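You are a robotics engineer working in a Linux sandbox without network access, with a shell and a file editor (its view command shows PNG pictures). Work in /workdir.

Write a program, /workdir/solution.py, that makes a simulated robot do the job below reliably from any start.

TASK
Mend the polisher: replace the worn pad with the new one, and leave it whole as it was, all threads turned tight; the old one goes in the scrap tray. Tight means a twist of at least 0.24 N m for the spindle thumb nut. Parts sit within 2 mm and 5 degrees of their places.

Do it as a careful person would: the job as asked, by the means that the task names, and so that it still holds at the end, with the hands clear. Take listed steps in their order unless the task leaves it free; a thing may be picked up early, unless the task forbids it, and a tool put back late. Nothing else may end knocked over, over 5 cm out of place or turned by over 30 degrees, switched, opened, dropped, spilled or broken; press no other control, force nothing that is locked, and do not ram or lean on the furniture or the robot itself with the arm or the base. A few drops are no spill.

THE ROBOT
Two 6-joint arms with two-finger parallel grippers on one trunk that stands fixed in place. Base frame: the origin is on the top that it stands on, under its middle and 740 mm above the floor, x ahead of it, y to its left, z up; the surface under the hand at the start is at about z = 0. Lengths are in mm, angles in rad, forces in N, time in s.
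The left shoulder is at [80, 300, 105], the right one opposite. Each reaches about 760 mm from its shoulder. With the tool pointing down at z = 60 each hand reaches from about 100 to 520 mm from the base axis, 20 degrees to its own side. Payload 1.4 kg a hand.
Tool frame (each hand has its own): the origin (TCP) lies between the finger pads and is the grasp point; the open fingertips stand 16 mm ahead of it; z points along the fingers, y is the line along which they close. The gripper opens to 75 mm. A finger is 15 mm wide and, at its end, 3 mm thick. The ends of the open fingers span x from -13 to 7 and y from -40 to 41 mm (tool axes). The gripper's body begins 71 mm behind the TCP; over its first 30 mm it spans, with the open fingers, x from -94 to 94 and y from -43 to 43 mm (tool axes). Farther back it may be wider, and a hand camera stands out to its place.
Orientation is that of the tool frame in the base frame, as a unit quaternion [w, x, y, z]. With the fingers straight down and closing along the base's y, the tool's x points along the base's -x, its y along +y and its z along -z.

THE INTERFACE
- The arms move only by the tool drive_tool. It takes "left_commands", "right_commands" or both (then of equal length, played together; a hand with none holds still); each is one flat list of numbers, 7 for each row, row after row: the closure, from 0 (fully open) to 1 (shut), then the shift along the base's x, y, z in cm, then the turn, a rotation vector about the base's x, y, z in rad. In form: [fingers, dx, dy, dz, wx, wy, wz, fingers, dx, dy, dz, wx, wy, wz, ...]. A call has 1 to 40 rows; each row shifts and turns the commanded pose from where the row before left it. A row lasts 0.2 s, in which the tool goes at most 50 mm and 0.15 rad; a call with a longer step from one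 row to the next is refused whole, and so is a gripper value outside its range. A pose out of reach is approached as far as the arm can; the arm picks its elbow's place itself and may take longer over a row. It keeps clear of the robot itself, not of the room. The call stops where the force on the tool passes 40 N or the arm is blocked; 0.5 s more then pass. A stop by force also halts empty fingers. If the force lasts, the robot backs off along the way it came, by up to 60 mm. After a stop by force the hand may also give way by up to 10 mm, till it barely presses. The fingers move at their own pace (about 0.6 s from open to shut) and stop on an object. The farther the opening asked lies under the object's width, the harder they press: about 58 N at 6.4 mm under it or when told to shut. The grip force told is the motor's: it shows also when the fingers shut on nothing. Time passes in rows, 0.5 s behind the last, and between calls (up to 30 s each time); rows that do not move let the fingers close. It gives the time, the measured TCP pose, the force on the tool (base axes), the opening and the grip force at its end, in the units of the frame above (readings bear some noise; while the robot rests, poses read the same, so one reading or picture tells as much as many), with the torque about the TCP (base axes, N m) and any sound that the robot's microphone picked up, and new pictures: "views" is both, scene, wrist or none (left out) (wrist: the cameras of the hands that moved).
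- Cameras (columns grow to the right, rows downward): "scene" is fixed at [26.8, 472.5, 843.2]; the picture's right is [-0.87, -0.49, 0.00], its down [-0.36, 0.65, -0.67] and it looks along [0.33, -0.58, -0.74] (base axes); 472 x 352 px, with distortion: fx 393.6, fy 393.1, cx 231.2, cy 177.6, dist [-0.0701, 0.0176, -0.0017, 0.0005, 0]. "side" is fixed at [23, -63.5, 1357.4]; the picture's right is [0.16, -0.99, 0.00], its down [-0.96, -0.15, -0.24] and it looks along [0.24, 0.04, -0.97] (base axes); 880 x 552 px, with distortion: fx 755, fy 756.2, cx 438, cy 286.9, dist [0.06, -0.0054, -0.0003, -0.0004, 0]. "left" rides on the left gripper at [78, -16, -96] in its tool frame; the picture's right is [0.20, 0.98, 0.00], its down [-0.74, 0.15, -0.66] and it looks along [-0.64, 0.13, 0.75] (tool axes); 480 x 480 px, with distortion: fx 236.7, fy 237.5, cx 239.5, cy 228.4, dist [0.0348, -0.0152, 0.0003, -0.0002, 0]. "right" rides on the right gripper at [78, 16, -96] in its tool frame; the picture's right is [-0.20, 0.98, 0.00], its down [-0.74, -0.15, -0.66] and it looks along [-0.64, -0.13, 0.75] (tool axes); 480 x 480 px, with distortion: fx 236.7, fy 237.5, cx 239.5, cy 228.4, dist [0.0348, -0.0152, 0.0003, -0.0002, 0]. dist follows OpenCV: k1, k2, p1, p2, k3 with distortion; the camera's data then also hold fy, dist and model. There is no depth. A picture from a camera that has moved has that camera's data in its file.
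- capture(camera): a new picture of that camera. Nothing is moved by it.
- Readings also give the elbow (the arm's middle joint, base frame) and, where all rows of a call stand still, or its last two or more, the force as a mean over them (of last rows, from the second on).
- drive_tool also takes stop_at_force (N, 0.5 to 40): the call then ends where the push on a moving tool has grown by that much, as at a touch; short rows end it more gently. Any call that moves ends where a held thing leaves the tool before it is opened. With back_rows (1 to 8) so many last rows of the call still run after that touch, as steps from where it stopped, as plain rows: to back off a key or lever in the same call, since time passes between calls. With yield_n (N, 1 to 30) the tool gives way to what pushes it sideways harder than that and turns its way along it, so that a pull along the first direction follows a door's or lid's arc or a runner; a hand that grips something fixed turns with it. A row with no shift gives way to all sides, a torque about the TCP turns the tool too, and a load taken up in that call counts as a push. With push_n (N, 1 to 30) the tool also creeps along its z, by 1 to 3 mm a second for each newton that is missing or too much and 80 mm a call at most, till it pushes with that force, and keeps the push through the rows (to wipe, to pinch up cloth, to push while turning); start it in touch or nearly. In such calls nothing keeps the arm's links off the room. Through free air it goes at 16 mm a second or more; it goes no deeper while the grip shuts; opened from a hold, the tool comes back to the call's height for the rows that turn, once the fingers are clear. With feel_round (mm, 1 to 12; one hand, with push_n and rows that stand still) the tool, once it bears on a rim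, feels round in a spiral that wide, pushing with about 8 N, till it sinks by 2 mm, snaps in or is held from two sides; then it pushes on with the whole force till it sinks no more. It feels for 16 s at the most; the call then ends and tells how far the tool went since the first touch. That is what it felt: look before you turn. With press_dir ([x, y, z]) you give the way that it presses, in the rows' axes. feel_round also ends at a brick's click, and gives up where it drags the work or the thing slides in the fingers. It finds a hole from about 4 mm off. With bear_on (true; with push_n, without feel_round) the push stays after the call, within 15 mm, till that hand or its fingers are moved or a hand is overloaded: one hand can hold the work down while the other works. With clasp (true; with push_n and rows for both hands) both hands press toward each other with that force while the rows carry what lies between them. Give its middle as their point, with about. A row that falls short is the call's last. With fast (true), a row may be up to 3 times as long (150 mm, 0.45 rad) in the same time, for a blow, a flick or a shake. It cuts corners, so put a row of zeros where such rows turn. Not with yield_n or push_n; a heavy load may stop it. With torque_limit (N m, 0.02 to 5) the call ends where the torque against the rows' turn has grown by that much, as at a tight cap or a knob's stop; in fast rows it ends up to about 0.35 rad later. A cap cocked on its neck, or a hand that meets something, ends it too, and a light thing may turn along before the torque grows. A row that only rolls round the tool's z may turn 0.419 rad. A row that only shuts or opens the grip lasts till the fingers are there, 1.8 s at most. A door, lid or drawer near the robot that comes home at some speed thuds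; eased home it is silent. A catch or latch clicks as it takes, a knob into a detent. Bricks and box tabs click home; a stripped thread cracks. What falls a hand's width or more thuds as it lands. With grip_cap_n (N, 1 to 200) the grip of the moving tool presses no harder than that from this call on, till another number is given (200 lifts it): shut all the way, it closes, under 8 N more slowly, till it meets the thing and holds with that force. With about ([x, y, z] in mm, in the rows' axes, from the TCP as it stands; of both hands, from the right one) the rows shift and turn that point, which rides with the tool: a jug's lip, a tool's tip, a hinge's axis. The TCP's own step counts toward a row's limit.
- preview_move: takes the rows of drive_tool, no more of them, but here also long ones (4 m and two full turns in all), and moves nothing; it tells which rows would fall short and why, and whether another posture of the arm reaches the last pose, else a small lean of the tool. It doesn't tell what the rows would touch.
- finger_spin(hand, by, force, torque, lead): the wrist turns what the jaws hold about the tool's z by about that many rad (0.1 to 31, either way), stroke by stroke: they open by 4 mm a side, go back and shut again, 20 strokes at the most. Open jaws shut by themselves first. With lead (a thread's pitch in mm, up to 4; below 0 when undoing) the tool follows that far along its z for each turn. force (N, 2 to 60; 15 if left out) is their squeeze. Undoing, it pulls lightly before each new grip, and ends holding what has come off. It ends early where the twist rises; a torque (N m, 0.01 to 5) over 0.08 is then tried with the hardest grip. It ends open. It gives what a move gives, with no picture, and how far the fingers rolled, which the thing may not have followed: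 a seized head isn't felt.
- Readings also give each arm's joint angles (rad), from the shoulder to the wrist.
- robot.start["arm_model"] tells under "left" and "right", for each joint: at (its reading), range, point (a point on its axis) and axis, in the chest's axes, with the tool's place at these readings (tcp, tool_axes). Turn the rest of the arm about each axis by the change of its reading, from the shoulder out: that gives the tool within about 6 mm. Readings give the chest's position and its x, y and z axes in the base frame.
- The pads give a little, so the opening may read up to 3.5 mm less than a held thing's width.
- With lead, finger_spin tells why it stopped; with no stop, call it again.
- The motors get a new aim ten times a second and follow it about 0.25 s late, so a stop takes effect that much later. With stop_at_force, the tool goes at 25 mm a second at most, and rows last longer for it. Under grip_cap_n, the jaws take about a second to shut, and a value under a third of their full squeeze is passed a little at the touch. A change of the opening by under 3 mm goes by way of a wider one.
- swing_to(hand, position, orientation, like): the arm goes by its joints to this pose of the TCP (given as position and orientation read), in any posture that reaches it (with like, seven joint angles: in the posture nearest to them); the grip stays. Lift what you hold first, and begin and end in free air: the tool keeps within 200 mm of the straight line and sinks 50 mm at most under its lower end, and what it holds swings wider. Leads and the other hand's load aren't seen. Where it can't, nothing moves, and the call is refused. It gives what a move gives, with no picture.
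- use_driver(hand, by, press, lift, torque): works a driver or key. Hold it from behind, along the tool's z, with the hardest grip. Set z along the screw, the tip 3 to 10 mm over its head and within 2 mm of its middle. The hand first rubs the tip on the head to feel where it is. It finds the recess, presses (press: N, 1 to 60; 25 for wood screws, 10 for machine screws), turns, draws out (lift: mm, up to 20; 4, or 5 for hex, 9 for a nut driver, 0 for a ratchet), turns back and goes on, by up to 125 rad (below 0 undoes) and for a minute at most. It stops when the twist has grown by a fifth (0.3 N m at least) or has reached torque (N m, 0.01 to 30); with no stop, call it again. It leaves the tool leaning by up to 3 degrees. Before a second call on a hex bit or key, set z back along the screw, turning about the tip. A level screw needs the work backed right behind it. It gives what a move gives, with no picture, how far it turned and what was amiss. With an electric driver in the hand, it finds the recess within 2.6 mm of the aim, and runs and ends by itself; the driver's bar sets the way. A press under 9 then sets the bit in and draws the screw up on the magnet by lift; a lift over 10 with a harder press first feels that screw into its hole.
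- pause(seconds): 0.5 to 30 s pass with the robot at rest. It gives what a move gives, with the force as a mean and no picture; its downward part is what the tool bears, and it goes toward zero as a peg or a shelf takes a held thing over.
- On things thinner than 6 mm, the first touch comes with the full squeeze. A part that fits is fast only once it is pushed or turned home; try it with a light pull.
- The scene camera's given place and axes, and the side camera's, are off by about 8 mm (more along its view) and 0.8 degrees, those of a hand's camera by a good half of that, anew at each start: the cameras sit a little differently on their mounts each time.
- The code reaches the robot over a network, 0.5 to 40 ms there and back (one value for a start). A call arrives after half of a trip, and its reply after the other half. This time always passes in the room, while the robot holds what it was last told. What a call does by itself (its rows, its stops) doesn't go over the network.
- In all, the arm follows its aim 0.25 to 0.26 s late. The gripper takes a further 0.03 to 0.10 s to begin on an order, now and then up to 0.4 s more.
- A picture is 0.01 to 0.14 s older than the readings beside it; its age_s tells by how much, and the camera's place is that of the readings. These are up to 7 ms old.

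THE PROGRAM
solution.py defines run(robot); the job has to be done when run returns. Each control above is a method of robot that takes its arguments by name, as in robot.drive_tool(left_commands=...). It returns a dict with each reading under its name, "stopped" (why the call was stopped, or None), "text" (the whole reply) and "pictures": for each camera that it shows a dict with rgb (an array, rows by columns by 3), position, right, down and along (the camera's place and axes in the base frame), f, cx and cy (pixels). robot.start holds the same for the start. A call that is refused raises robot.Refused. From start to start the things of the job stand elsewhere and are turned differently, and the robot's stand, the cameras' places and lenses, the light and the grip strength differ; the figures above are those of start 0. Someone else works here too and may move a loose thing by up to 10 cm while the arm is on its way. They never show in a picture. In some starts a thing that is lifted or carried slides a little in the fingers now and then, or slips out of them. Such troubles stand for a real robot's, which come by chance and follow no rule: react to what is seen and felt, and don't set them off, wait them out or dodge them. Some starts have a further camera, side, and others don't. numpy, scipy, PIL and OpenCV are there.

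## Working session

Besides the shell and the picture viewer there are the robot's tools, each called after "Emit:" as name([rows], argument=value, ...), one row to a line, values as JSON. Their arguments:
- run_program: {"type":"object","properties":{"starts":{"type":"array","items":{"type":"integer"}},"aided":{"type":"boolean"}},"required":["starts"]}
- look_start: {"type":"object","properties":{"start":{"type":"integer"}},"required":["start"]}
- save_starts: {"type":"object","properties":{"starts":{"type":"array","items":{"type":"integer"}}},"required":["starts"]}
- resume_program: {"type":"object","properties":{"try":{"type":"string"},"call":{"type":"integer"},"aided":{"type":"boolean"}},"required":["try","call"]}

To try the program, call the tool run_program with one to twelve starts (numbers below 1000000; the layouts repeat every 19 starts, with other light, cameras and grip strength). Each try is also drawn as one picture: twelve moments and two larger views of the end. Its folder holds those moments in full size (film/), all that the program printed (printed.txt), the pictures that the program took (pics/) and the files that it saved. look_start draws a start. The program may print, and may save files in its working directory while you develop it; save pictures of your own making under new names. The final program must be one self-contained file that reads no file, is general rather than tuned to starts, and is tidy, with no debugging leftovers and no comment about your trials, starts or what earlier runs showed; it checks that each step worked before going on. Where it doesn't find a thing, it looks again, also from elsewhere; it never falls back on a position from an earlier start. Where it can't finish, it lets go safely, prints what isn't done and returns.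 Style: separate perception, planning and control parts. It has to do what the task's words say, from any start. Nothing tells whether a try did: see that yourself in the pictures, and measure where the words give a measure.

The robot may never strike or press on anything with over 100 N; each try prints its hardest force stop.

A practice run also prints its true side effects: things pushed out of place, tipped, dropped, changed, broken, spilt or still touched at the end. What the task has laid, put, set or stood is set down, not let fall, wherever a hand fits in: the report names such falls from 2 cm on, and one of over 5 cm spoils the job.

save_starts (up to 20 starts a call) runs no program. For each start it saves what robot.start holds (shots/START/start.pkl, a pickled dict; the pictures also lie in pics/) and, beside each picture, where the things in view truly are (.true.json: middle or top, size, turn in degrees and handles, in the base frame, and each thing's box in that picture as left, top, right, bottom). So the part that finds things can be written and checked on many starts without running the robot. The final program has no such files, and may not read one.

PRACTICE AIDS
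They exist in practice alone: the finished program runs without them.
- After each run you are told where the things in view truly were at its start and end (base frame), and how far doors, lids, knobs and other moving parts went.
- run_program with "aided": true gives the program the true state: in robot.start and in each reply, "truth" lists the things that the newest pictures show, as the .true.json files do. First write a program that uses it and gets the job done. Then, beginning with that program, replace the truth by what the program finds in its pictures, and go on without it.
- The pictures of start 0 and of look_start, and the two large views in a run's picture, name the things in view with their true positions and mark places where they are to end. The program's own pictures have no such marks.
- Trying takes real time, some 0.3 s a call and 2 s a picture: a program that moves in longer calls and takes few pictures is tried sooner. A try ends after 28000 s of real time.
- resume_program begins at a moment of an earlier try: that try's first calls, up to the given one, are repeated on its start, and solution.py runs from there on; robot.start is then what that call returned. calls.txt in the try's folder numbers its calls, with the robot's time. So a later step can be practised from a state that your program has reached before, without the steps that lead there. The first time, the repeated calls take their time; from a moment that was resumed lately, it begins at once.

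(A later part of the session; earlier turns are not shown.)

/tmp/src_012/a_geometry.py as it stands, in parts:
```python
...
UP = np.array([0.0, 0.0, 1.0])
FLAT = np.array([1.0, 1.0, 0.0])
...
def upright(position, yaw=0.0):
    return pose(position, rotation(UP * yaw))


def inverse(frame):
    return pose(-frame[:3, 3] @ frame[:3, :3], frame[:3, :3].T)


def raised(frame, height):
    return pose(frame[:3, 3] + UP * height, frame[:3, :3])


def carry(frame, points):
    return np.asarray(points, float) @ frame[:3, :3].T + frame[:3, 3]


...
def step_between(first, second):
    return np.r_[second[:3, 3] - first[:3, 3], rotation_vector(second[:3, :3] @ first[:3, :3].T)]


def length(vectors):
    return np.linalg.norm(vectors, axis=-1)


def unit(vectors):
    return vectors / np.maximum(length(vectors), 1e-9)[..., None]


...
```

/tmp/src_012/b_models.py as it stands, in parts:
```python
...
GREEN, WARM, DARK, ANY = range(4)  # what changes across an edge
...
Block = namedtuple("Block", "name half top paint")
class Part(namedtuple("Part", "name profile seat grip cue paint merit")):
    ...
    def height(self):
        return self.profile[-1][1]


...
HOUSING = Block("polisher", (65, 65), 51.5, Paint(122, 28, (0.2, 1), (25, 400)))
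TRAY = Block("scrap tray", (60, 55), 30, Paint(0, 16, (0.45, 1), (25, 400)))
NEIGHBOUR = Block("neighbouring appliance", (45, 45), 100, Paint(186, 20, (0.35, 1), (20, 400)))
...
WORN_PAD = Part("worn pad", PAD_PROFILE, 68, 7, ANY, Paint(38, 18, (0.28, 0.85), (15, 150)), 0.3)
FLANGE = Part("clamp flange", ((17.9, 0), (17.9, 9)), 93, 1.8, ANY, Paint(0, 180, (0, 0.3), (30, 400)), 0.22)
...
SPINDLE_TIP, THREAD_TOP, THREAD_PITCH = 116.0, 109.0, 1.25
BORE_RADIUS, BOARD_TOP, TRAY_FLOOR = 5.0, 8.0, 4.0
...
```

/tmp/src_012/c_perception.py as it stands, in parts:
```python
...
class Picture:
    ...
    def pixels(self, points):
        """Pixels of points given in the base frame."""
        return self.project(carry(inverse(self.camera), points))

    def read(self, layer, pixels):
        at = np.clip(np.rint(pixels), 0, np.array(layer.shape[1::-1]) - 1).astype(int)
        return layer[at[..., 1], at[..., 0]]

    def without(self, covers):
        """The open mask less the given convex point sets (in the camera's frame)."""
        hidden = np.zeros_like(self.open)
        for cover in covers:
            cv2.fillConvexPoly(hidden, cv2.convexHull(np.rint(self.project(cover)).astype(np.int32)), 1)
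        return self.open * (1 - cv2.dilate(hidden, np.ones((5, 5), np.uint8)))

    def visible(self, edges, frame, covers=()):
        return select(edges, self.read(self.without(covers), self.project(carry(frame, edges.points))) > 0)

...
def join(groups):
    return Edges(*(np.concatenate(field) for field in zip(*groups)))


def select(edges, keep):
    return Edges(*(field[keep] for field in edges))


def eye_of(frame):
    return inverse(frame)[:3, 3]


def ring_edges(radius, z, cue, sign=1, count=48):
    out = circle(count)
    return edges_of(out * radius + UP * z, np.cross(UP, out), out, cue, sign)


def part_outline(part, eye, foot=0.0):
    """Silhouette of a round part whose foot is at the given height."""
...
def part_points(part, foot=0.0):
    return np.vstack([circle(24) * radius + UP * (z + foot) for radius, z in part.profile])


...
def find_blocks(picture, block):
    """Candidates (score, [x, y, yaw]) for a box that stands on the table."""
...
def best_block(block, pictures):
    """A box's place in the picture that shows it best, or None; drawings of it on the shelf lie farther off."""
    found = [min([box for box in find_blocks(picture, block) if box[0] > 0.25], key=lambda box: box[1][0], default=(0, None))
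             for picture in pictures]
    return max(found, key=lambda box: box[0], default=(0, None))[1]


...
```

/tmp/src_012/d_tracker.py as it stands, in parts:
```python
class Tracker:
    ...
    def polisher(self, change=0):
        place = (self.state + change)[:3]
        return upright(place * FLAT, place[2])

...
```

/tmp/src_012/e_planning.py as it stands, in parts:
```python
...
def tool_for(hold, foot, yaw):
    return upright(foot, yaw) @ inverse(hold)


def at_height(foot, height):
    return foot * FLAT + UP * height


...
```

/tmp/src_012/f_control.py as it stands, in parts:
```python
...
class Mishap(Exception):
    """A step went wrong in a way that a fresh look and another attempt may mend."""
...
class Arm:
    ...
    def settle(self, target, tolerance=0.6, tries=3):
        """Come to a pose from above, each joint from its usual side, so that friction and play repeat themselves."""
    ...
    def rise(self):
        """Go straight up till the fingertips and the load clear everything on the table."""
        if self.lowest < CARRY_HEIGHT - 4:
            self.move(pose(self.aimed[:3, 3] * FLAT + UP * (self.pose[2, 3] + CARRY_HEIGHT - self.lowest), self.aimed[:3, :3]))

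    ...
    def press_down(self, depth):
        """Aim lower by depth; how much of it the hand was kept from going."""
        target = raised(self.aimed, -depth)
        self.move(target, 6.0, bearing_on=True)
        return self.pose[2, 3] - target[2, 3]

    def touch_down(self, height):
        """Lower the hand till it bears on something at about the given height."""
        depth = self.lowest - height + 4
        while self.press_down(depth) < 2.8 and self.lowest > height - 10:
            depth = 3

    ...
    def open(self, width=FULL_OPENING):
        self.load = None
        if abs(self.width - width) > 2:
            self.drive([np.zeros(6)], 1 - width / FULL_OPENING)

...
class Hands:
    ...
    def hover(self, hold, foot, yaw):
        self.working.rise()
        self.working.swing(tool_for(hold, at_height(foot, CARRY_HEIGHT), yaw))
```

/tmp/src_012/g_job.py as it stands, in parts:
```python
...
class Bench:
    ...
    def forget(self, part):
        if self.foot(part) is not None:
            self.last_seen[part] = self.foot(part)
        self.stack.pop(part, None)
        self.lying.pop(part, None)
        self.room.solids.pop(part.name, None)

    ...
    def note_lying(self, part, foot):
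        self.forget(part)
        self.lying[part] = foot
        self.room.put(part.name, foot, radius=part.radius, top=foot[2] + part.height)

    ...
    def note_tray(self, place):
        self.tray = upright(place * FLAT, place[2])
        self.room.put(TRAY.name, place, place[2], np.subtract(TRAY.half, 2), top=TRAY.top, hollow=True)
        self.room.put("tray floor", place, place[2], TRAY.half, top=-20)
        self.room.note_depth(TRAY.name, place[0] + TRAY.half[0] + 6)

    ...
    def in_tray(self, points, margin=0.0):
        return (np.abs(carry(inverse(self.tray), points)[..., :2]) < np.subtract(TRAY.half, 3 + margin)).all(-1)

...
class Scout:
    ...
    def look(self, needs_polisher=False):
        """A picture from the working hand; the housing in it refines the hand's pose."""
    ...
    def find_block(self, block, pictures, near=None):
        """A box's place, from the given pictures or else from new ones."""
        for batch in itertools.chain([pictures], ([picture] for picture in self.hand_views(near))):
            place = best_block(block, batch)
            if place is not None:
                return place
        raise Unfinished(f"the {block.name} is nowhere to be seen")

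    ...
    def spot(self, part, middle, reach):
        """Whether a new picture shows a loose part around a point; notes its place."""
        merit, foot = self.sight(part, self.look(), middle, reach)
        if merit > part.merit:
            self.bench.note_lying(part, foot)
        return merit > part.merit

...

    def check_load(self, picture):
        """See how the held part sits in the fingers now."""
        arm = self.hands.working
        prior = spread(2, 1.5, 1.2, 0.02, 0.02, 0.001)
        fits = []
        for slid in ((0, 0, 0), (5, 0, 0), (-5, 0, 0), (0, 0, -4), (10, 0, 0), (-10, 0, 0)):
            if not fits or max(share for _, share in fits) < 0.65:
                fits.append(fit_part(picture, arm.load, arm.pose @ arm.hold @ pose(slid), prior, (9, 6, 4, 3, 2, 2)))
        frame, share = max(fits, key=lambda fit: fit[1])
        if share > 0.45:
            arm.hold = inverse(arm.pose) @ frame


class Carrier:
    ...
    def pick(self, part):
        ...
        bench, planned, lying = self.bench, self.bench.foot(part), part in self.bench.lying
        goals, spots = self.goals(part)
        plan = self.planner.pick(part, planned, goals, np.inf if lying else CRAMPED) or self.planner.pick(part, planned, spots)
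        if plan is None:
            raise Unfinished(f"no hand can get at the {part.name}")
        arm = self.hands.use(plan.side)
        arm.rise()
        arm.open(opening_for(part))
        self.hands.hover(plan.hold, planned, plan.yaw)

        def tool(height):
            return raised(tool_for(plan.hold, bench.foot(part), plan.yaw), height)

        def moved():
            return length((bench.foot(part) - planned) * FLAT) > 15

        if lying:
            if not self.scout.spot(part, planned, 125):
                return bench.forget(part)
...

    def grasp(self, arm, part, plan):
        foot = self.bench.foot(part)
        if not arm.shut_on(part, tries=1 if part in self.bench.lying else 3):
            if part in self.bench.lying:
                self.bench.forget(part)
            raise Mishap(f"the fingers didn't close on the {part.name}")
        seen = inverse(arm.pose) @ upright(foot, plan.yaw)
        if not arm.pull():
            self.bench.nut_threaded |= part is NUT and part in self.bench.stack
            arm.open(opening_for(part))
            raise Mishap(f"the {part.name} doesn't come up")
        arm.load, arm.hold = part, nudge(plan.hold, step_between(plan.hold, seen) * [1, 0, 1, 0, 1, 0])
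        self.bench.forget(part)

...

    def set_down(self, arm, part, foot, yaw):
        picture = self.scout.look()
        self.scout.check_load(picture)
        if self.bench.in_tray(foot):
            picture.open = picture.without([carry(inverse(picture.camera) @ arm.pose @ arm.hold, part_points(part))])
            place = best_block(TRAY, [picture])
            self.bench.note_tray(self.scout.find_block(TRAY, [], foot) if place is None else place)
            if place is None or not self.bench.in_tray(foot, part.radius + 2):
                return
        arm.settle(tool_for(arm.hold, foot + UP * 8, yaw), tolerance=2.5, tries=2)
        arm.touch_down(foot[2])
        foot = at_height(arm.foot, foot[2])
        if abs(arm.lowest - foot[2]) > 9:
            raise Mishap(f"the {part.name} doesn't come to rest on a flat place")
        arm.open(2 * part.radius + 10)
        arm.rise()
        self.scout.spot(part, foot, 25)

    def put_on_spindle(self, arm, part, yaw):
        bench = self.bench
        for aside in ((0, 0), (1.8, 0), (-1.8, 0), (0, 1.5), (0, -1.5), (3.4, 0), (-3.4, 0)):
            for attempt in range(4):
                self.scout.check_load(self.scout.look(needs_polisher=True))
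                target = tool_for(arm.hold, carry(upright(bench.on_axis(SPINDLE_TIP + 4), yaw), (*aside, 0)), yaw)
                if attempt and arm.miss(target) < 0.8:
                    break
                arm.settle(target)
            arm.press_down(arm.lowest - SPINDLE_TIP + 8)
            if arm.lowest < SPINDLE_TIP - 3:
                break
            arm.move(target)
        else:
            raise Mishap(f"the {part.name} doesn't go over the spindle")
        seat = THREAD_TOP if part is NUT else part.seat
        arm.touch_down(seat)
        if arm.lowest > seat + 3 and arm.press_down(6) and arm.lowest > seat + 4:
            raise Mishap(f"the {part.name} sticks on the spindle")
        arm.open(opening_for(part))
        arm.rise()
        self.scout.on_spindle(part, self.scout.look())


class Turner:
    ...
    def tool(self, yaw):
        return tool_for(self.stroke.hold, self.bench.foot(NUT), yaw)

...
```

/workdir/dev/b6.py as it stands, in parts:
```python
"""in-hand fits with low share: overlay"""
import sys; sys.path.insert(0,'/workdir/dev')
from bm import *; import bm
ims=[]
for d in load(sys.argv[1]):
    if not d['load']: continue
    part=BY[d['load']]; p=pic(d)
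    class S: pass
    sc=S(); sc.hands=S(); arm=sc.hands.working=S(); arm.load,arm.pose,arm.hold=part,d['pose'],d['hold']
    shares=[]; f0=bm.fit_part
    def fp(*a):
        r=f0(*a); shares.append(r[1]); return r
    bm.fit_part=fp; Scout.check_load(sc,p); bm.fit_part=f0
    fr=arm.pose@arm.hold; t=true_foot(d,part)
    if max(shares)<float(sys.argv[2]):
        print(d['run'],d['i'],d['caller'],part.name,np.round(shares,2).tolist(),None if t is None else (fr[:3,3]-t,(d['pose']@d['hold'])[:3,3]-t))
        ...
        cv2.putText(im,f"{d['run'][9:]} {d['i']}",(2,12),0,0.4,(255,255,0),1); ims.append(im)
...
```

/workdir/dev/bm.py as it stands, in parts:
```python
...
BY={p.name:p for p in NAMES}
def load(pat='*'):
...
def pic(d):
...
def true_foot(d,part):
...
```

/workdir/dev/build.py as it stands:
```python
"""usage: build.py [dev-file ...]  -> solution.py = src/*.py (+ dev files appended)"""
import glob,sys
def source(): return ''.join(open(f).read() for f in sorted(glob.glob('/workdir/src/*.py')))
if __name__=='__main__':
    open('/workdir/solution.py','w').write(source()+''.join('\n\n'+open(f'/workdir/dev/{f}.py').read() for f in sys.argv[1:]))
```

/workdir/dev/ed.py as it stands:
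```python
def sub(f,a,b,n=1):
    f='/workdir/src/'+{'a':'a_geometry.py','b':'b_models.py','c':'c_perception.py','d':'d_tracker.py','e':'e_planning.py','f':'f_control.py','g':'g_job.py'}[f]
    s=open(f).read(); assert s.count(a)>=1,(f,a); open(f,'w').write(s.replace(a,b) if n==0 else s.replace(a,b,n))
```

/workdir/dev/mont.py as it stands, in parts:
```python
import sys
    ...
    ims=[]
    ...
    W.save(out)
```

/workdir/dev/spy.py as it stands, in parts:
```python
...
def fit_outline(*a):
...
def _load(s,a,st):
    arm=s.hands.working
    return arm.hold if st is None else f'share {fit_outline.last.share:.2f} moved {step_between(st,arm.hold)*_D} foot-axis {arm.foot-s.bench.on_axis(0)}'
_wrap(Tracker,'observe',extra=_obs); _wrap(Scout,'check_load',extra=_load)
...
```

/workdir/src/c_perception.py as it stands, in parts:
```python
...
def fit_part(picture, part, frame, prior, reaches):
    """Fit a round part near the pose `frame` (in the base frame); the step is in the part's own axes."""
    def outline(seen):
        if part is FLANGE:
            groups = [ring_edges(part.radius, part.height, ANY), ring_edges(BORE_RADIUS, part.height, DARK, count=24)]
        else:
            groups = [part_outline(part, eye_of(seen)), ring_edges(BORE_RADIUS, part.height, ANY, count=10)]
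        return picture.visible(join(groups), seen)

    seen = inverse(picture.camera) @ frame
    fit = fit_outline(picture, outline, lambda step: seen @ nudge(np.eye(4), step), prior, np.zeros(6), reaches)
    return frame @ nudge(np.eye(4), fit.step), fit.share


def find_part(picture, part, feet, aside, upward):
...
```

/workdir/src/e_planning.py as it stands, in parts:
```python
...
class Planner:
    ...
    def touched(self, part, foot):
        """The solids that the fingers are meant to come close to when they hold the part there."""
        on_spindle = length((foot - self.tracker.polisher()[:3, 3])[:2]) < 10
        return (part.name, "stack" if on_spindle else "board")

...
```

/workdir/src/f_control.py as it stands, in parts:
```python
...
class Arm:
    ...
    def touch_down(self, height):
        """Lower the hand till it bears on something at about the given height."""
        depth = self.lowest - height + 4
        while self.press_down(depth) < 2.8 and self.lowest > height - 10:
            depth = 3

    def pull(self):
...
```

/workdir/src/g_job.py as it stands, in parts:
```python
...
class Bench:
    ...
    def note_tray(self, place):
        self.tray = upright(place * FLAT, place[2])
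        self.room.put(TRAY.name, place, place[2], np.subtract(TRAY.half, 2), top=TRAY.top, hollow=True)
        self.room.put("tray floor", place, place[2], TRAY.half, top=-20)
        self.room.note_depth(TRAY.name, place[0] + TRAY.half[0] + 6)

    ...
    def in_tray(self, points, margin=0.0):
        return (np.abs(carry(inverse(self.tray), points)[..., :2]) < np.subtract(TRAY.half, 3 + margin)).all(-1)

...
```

View /tmp/m.png

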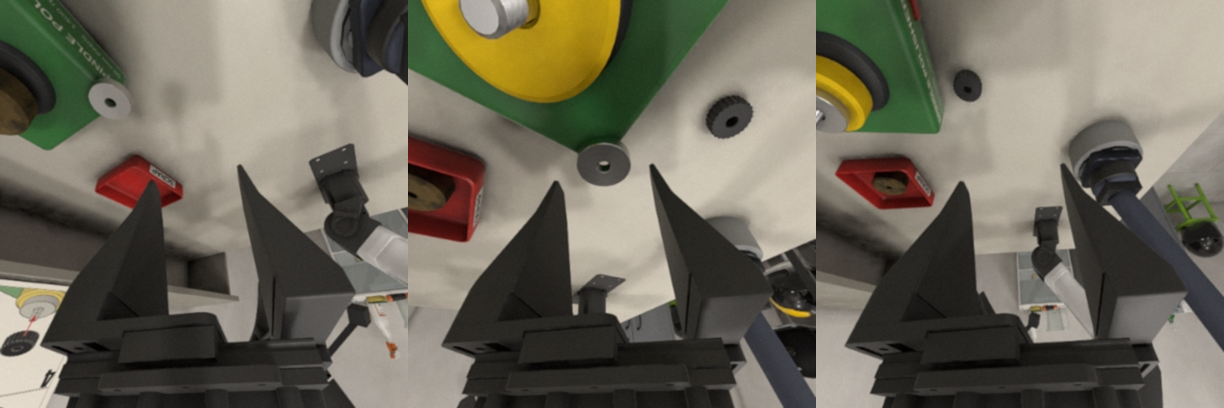

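```bash
cd /workdir; cat > /tmp/e.py <<'E'
import sys; sys.path.insert(0,'/workdir/dev')
from ed import sub
sub('c','''        if part is FLANGE:
            groups = [ring_edges(part.radius, part.height, ANY), ring_edges(BORE_RADIUS, part.height, DARK, count=24)]
        else:
            groups = [part_outline(part, eye_of(seen)), ring_edges(BORE_RADIUS, part.height, ANY, count=10)]
        return picture.visible(join(groups), seen)
''','''        groups = [part_outline(part, eye_of(seen)), ring_edges(BORE_RADIUS, part.height, ANY, count=10)]
        if part is FLANGE and frame[2, 3] < SPINDLE_TIP - 10:
            groups = [ring_edges(part.radius, part.height, ANY), ring_edges(BORE_RADIUS, part.height, DARK, count=24)]
        elif part is FLANGE:
            rim = ring_edges(part.radius - 0.5, part.height, ANY)
            groups.append(select(rim, rim.outwards @ unit(eye_of(seen) * FLAT) > 0.5))
        return picture.visible(join(groups), seen)
''')
sub('c','''"""Fit a round part near the pose `frame` (in the base frame); the step is in the part's own axes."""''','''"""Fit a round part near the pose `frame` (in the base frame); the step is in the part's own axes.

    A flange that lies on something shows only its face plainly.
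    """''')
sub('f','''        """Lower the hand till it bears on something at about the given height."""
        depth = self.lowest - height + 4
        while self.press_down(depth) < 2.8 and self.lowest > height - 10:
            depth = 3
''','''        """Lower the hand till it bears lightly on something at about the given height; whether it found that."""
        lag = self.press_down(self.lowest - height + 4)
        while lag < 2.8 and self.lowest > height - 8:
            lag = self.press_down(3)
        if lag > 3.5:
            self.press_down(2 - lag)
        return lag >= 2.8
''')
s=open('/workdir/src/g_job.py').read()
a=s.index('        def tool(height):'); b=s.index('    def grasp(')
s=s[:a]+'''        if not lying:
            self.scout.look(needs_polisher=True)
        elif not self.approach(arm, part, plan):
            return
        foot = bench.foot(part)
        arm.settle(tool_for(plan.hold, foot, plan.yaw), tolerance=1.2)
        if part.height < 20 and foot[2] < 20 and arm.touch_down(foot[2]):
            bench.note_lying(part, at_height(foot, arm.lowest))
        self.grasp(arm, part, plan)

    def approach(self, arm, part, plan):
        """Come down over a loose part, looking on the way; whether it still lies where it was thought to be."""
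        planned = self.bench.foot(part)

        def moved():
            return length((self.bench.foot(part) - planned) * FLAT) > 15

        seen = self.scout.spot(part, planned, 125)
        if seen and not moved():
            arm.settle(raised(tool_for(plan.hold, self.bench.foot(part), plan.yaw), part.height + 6), tries=1)
            if not self.scout.spot(part, planned, 60):
                arm.rise()
                seen = self.scout.spot(part, planned, 125)
        if not seen:
            self.bench.forget(part)
        return seen and not moved()

'''+s[b:]
open('/workdir/src/g_job.py','w').write(s)
sub('g','''        self.hands.hover(plan.hold, planned, plan.yaw)

        if not lying''','''        self.hands.hover(plan.hold, planned, plan.yaw)
        if not lying''')
sub('e','''        on_spindle = length((foot - self.tracker.polisher()[:3, 3])[:2]) < 10
        return (part.name, "stack" if on_spindle else "board")''','''        if length((foot - self.tracker.polisher()[:3, 3])[:2]) < 10:
            return part.name, "stack"
        return part.name, HOUSING.name if foot[2] > HOUSING.top - 10 else "board"''')
s=open('/workdir/src/g_job.py').read()
a=s.index('    def set_down('); b=s.index('    def put_on_spindle(')
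s=s[:a]+'''    def set_down(self, arm, part, foot, yaw):
        into_tray, picture = self.bench.in_tray(foot), self.scout.look()
        self.scout.check_load(picture)
        if into_tray and not (self.scout.check_tray(picture) and self.bench.in_tray(foot, part.radius + 2)):
            return
        arm.settle(tool_for(arm.hold, foot + UP * 8, yaw), tolerance=2.5, tries=2)
        arm.touch_down(foot[2])
        foot = at_height(arm.foot, foot[2])
        if abs(arm.lowest - foot[2]) > 9:
            raise Mishap(f"the {part.name} doesn't come to rest on a flat place")
        arm.open(2 * part.radius + 10)
        arm.rise()
        if into_tray:
            self.scout.check_tray(self.scout.look())
        self.scout.spot(part, foot, 25)

'''+s[b:]
open('/workdir/src/g_job.py','w').write(s)
sub('g','''    def check_load(self''','''    def check_tray(self, picture):
        """Note the tray's place anew; whether the given picture showed it, so that the hand could stay where it is."""
        place = best_block(TRAY, [picture])
        self.bench.note_tray(self.find_block(TRAY, [], self.bench.tray[:3, 3]) if place is None else place)
        return place is not None

    def check_load(self''')
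sub('g','''        fits = []
        for slid in''','''        fits = []
        for slid in''')
sub('g','''        if share > 0.45:
            arm.hold = inverse(arm.pose) @ frame
''','''        if share > 0.45:
            arm.hold = inverse(arm.pose) @ frame
        picture.open = picture.without([carry(inverse(picture.camera) @ arm.pose @ arm.hold, part_points(arm.load))])
''')
sub('g','''"""See how the held part sits in the fingers now."""''','''"""See how the held part sits in the fingers now, and mask it in the picture."""''')
E
python /tmp/e.py; python dev/b6.py '01*' 0.62; cat > dev/b7.py <<'E'
"""tray estimates against truth in set_down pictures"""
import sys; sys.path.insert(0,'/workdir/dev')
from bm import *
for d in load(sys.argv[1]):
    t,pol=d['truth'].get('scrap tray'),d['truth'].get('spindle polisher')
    if t is None or pol is None or d['caller'] not in('set_down','spot'): continue
    yaw=(d['pol'][2]-np.radians(pol['yaw'])+np.pi/4)%(np.pi/2)-np.pi/4
    c=carry(upright(d['pol']*FLAT,yaw),(np.array(t['centre'])-pol['centre'])*FLAT)
    if length((d['pose'][:3,3]-c)*FLAT)>45: continue
    p=pic(d)
    if d['load']: p.open=p.without([carry(inverse(p.camera)@d['pose']@d['hold'],part_points(BY[d['load']]))])
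    B=find_blocks(p,TRAY); b=best_block(TRAY,[p])
    w=true_foot(d,WORN_PAD); own=d['pose']@d['hold'] if d['load'] else None
    print(d['run'][4:],d['i'],d['load'],[round(s,2) for s,_ in B],None if b is None else ((b-c)[:2],round(np.degrees(b[2]-yaw)-t['yaw'])%180),'cam err',None if own is None or w is None else (own[:3,3]-w))
E
python dev/b7.py '01*'
```

```text
012_start12 185 put_on_spindle thumb nut [0.62, 0.59, 0.33, 0.6, 0.31, 0.42] (array([-0.1,  0.1,  0.1]), array([-0. ,  0.3, -0.1]))
012_start4 234 put_on_spindle thumb nut [0.5, 0.49, 0.48, 0.55, 0.09, 0.25] (array([ 2.2,  0.4, -0.9]), array([-0.6,  0.6,  1.8]))
012_start4 238 put_on_spindle thumb nut [0.6, 0.56, 0.6, 0.54, 0.04, 0.3] (array([ 1.9,  0.3, -0.7]), array([ 2.1,  0.3, -1. ]))
012_start7 161 put_on_spindle clamp flange [0.29, 0.25, 0.16, 0.25, 0.34, 0.16] (array([ -1.1,  -0.2, -12.5]), array([ -1.1,  -0.2, -12.5]))
012_start7 164 put_on_spindle clamp flange [0.29, 0.27, 0.23, 0.15, 0.35, 0.23] (array([ -1. ,  -0.6, -13. ]), array([ -1. ,  -0.6, -13. ]))
012_start7 196 put_on_spindle thumb nut [0.56, 0.55, 0.45, 0.34, 0.54, 0.29] (array([0.2, 0.2, 1.6]), array([-1.6, -0.7,  1.1]))
start0 113 worn pad [np.float64(0.57)] (array([-3.2,  7.2]), 2) cam err [-0.4  7.1 -3.7]
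start0 119 None [np.float64(0.61)] (array([-2.9,  5.6]), 2) cam err None
start1 115 worn pad [np.float64(0.61)] (array([-8. ,  4.4]), 90) cam err [-0.9  5.5 -1.5]
start1 120 None [np.float64(0.71)] (array([-7.4,  7.3]), 179) cam err None
start10 110 worn pad [np.float64(0.55)] (array([-3.6, -4. ]), 89) cam err [-0.4  0.8  0.4]
start10 115 None [np.float64(0.66)] (array([ 2.3, -2.6]), 1) cam err None
start11 143 worn pad [np.float64(0.75)] (array([1.3, 2.4]), 0) cam err [-0.4  1.5 -0.3]
start11 145 worn pad [np.float64(0.73)] (array([2.1, 1.2]), 0) cam err [-0.5  0.7  0.2]
start11 150 None [np.float64(0.88)] (array([1.9, 3.1]), 0) cam err None
start4 176 worn pad [np.float64(0.61)] (array([-1.7,  3.6]), 178) cam err [-4.   2.4  2.4]
start4 182 None [np.float64(0.68)] (array([-3.3,  2.4]), 178) cam err None
start12 112 worn pad [np.float64(0.75)] (array([-0.4, -5. ]), 0) cam err [-0.  -2.1 -1.3]
start12 117 None [np.float64(0.75)] (array([-2.2, -2.1]), 179) cam err None
start13 141 worn pad [np.float64(0.79)] (array([0. , 0.1]), 177) cam err [ 0.8 -0.2  0.1]
start13 147 None [np.float64(0.84)] (array([ 2.4, -0.6]), 179) cam err None
start14 112 worn pad [np.float64(0.61)] (array([-10.9,  15.6]), 90) cam err [-5.9 10.7 -2.9]
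start14 117 None [np.float64(0.73)] (array([-9.8, 12.8]), 0) cam err None
start2 165 worn pad [np.float64(0.77)] (array([-0.7,  1. ]), 178) cam err [-0.1  0.3 -1.7]
start2 170 None [np.float64(0.79)] (array([0.9, 0.6]), 178) cam err None
start3 112 worn pad [np.float64(0.73)] (array([0.6, 6.8]), 179) cam err [ 1.2  5.9 -2.3]
start3 117 None [np.float64(0.59)] (array([-6.3,  8.8]), 91) cam err None
start4 164 worn pad [np.float64(0.61)] (array([-4.3,  0.7]), 2) cam err [-1.7  1.9 -0.7]
start4 169 None [np.float64(0.61)] (array([-6.9,  0.9]), 0) cam err None
start5 123 worn pad [np.float64(0.61)] (array([-13.8,   4. ]), 88) cam err [-3.2  4.6 -3.3]
start5 129 None [np.float64(0.61)] (array([-15.2,   2. ]), 88) cam err None
start7 113 worn pad [np.float64(0.62)] (array([-12.8,   4.1]), 91) cam err [-3.9  6.9 -1.6]
start7 119 None [np.float64(0.75)] (array([-6.9,  8.2]), 178) cam err None
start8 112 worn pad [np.float64(0.59)] (array([-3.9, -0.4]), 92) cam err [ 4.4  2.4 -3.9]
start8 118 None [np.float64(0.61)] (array([-6.2,  0.3]), 90) cam err None
```

```bash
cd /workdir; cat > /tmp/t.py <<'E'
import sys; sys.path.insert(0,'/workdir/dev')
from bm import *
ims=[]
for d in load('01*'):
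    if (d['run'][4:],d['i']) not in (('start5',123),('start7',113),('start1',115),('start2',165),('start5',129),('start8',112)): continue
    t,pol=d['truth'].get('scrap tray'),d['truth'].get('spindle polisher')
    yaw=(d['pol'][2]-np.radians(pol['yaw'])+np.pi/4)%(np.pi/2)-np.pi/4
    c=carry(upright(d['pol']*FLAT,yaw),(np.array(t['centre'])-pol['centre'])*FLAT)
    p=pic(d); im=np.clip(p.rgb*1.3,0,255).astype(np.uint8).copy()
    if d['load']:
        p.open=p.without([carry(inverse(p.camera)@d['pose']@d['hold'],part_points(BY[d['load']]))]); c=c+(d['pose']@d['hold'])[:3,3]-true_foot(d,WORN_PAD)
    b=best_block(TRAY,[p])
    for fr,col in ((upright(c,np.radians(t['yaw'])+yaw),(0,255,0)),(upright(b*FLAT,b[2]),(255,255,0))):
        for z in (0,30):
            q=p.pixels(carry(fr,[(60,55,z),(-60,55,z),(-60,-55,z),(60,-55,z)])); cv2.polylines(im,[np.rint(q).astype(np.int32)],True,col,1)
    ims.append(im[:400,40:440])
cv2.imwrite('/tmp/m.png',np.vstack([np.hstack(ims[i:i+3]) for i in range(0,6,3)])[...,::-1])
E
python /tmp/t.py
```

```text
(no output)
```

View /tmp/m.png

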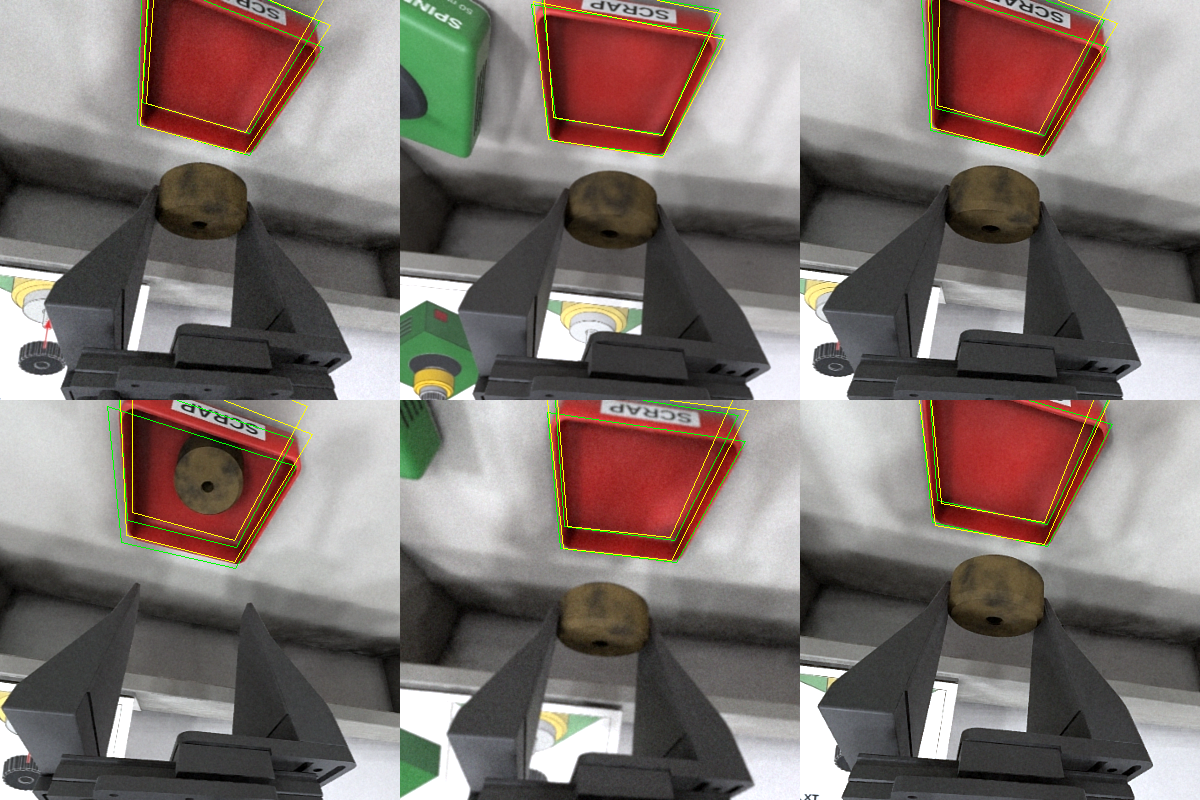

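```bash
cd /workdir; python - <<'E'
import sys; sys.path.insert(0,'/workdir/dev')
from ed import sub
sub('b','TRAY = Block("scrap tray", (60, 55), 30,','TRAY = Block("scrap tray", (57.5, 57.5), 30,')
sub('g','np.subtract(TRAY.half, 2), top=TRAY.top','np.subtract(TRAY.half, 3), top=TRAY.top')
sub('g','place[0] + TRAY.half[0] + 6)','place[0] + TRAY.half[0] + 8.5)')
sub('g','np.subtract(TRAY.half, 3 + margin)','np.subtract(TRAY.half, 4 + margin)')
s=open('/workdir/dev/spy.py').read()
s=s.replace("""f'share {fit_outline.last.share:.2f} moved {step_between(st,arm.hold)*_D}""","""f'moved {step_between(st,arm.hold)*_D}""")
open('/workdir/dev/spy.py','w').write(s)
E
python dev/b7.py '01*' | grep worn | cut -d'(' -f3- | cut -c1-80; python dev/build.py spy
```

```text
array([-5.2,  9.2]), 91) cam err [-0.4  7.1 -3.7]
array([-8. ,  6.4]), 90) cam err [-0.9  5.5 -1.5]
array([-1.6, -2. ]), 91) cam err [-0.4  0.8  0.4]
array([3.3, 2.4]), 0) cam err [-0.4  1.5 -0.3]
array([6.1, 1.2]), 0) cam err [-0.5  0.7  0.2]
array([-3.7, -0.4]), 89) cam err [-4.   2.4  2.4]
array([ 1.6, -3. ]), 178) cam err [-0.  -2.1 -1.3]
array([0. , 0.1]), 90) cam err [ 0.8 -0.2  0.1]
array([-10.9,  13.6]), 90) cam err [-5.9 10.7 -2.9]
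array([-4.7,  1. ]), 91) cam err [-0.1  0.3 -1.7]
array([-3.4,  6.8]), 91) cam err [ 1.2  5.9 -2.3]
array([-6.3,  4.7]), 89) cam err [-1.7  1.9 -0.7]
array([-11.8,   6. ]), 91) cam err [-3.2  4.6 -3.3]
array([-10.8,   8.1]), 91) cam err [-3.9  6.9 -1.6]
array([-1.9,  3.6]), 90) cam err [ 4.4  2.4 -3.9]
```

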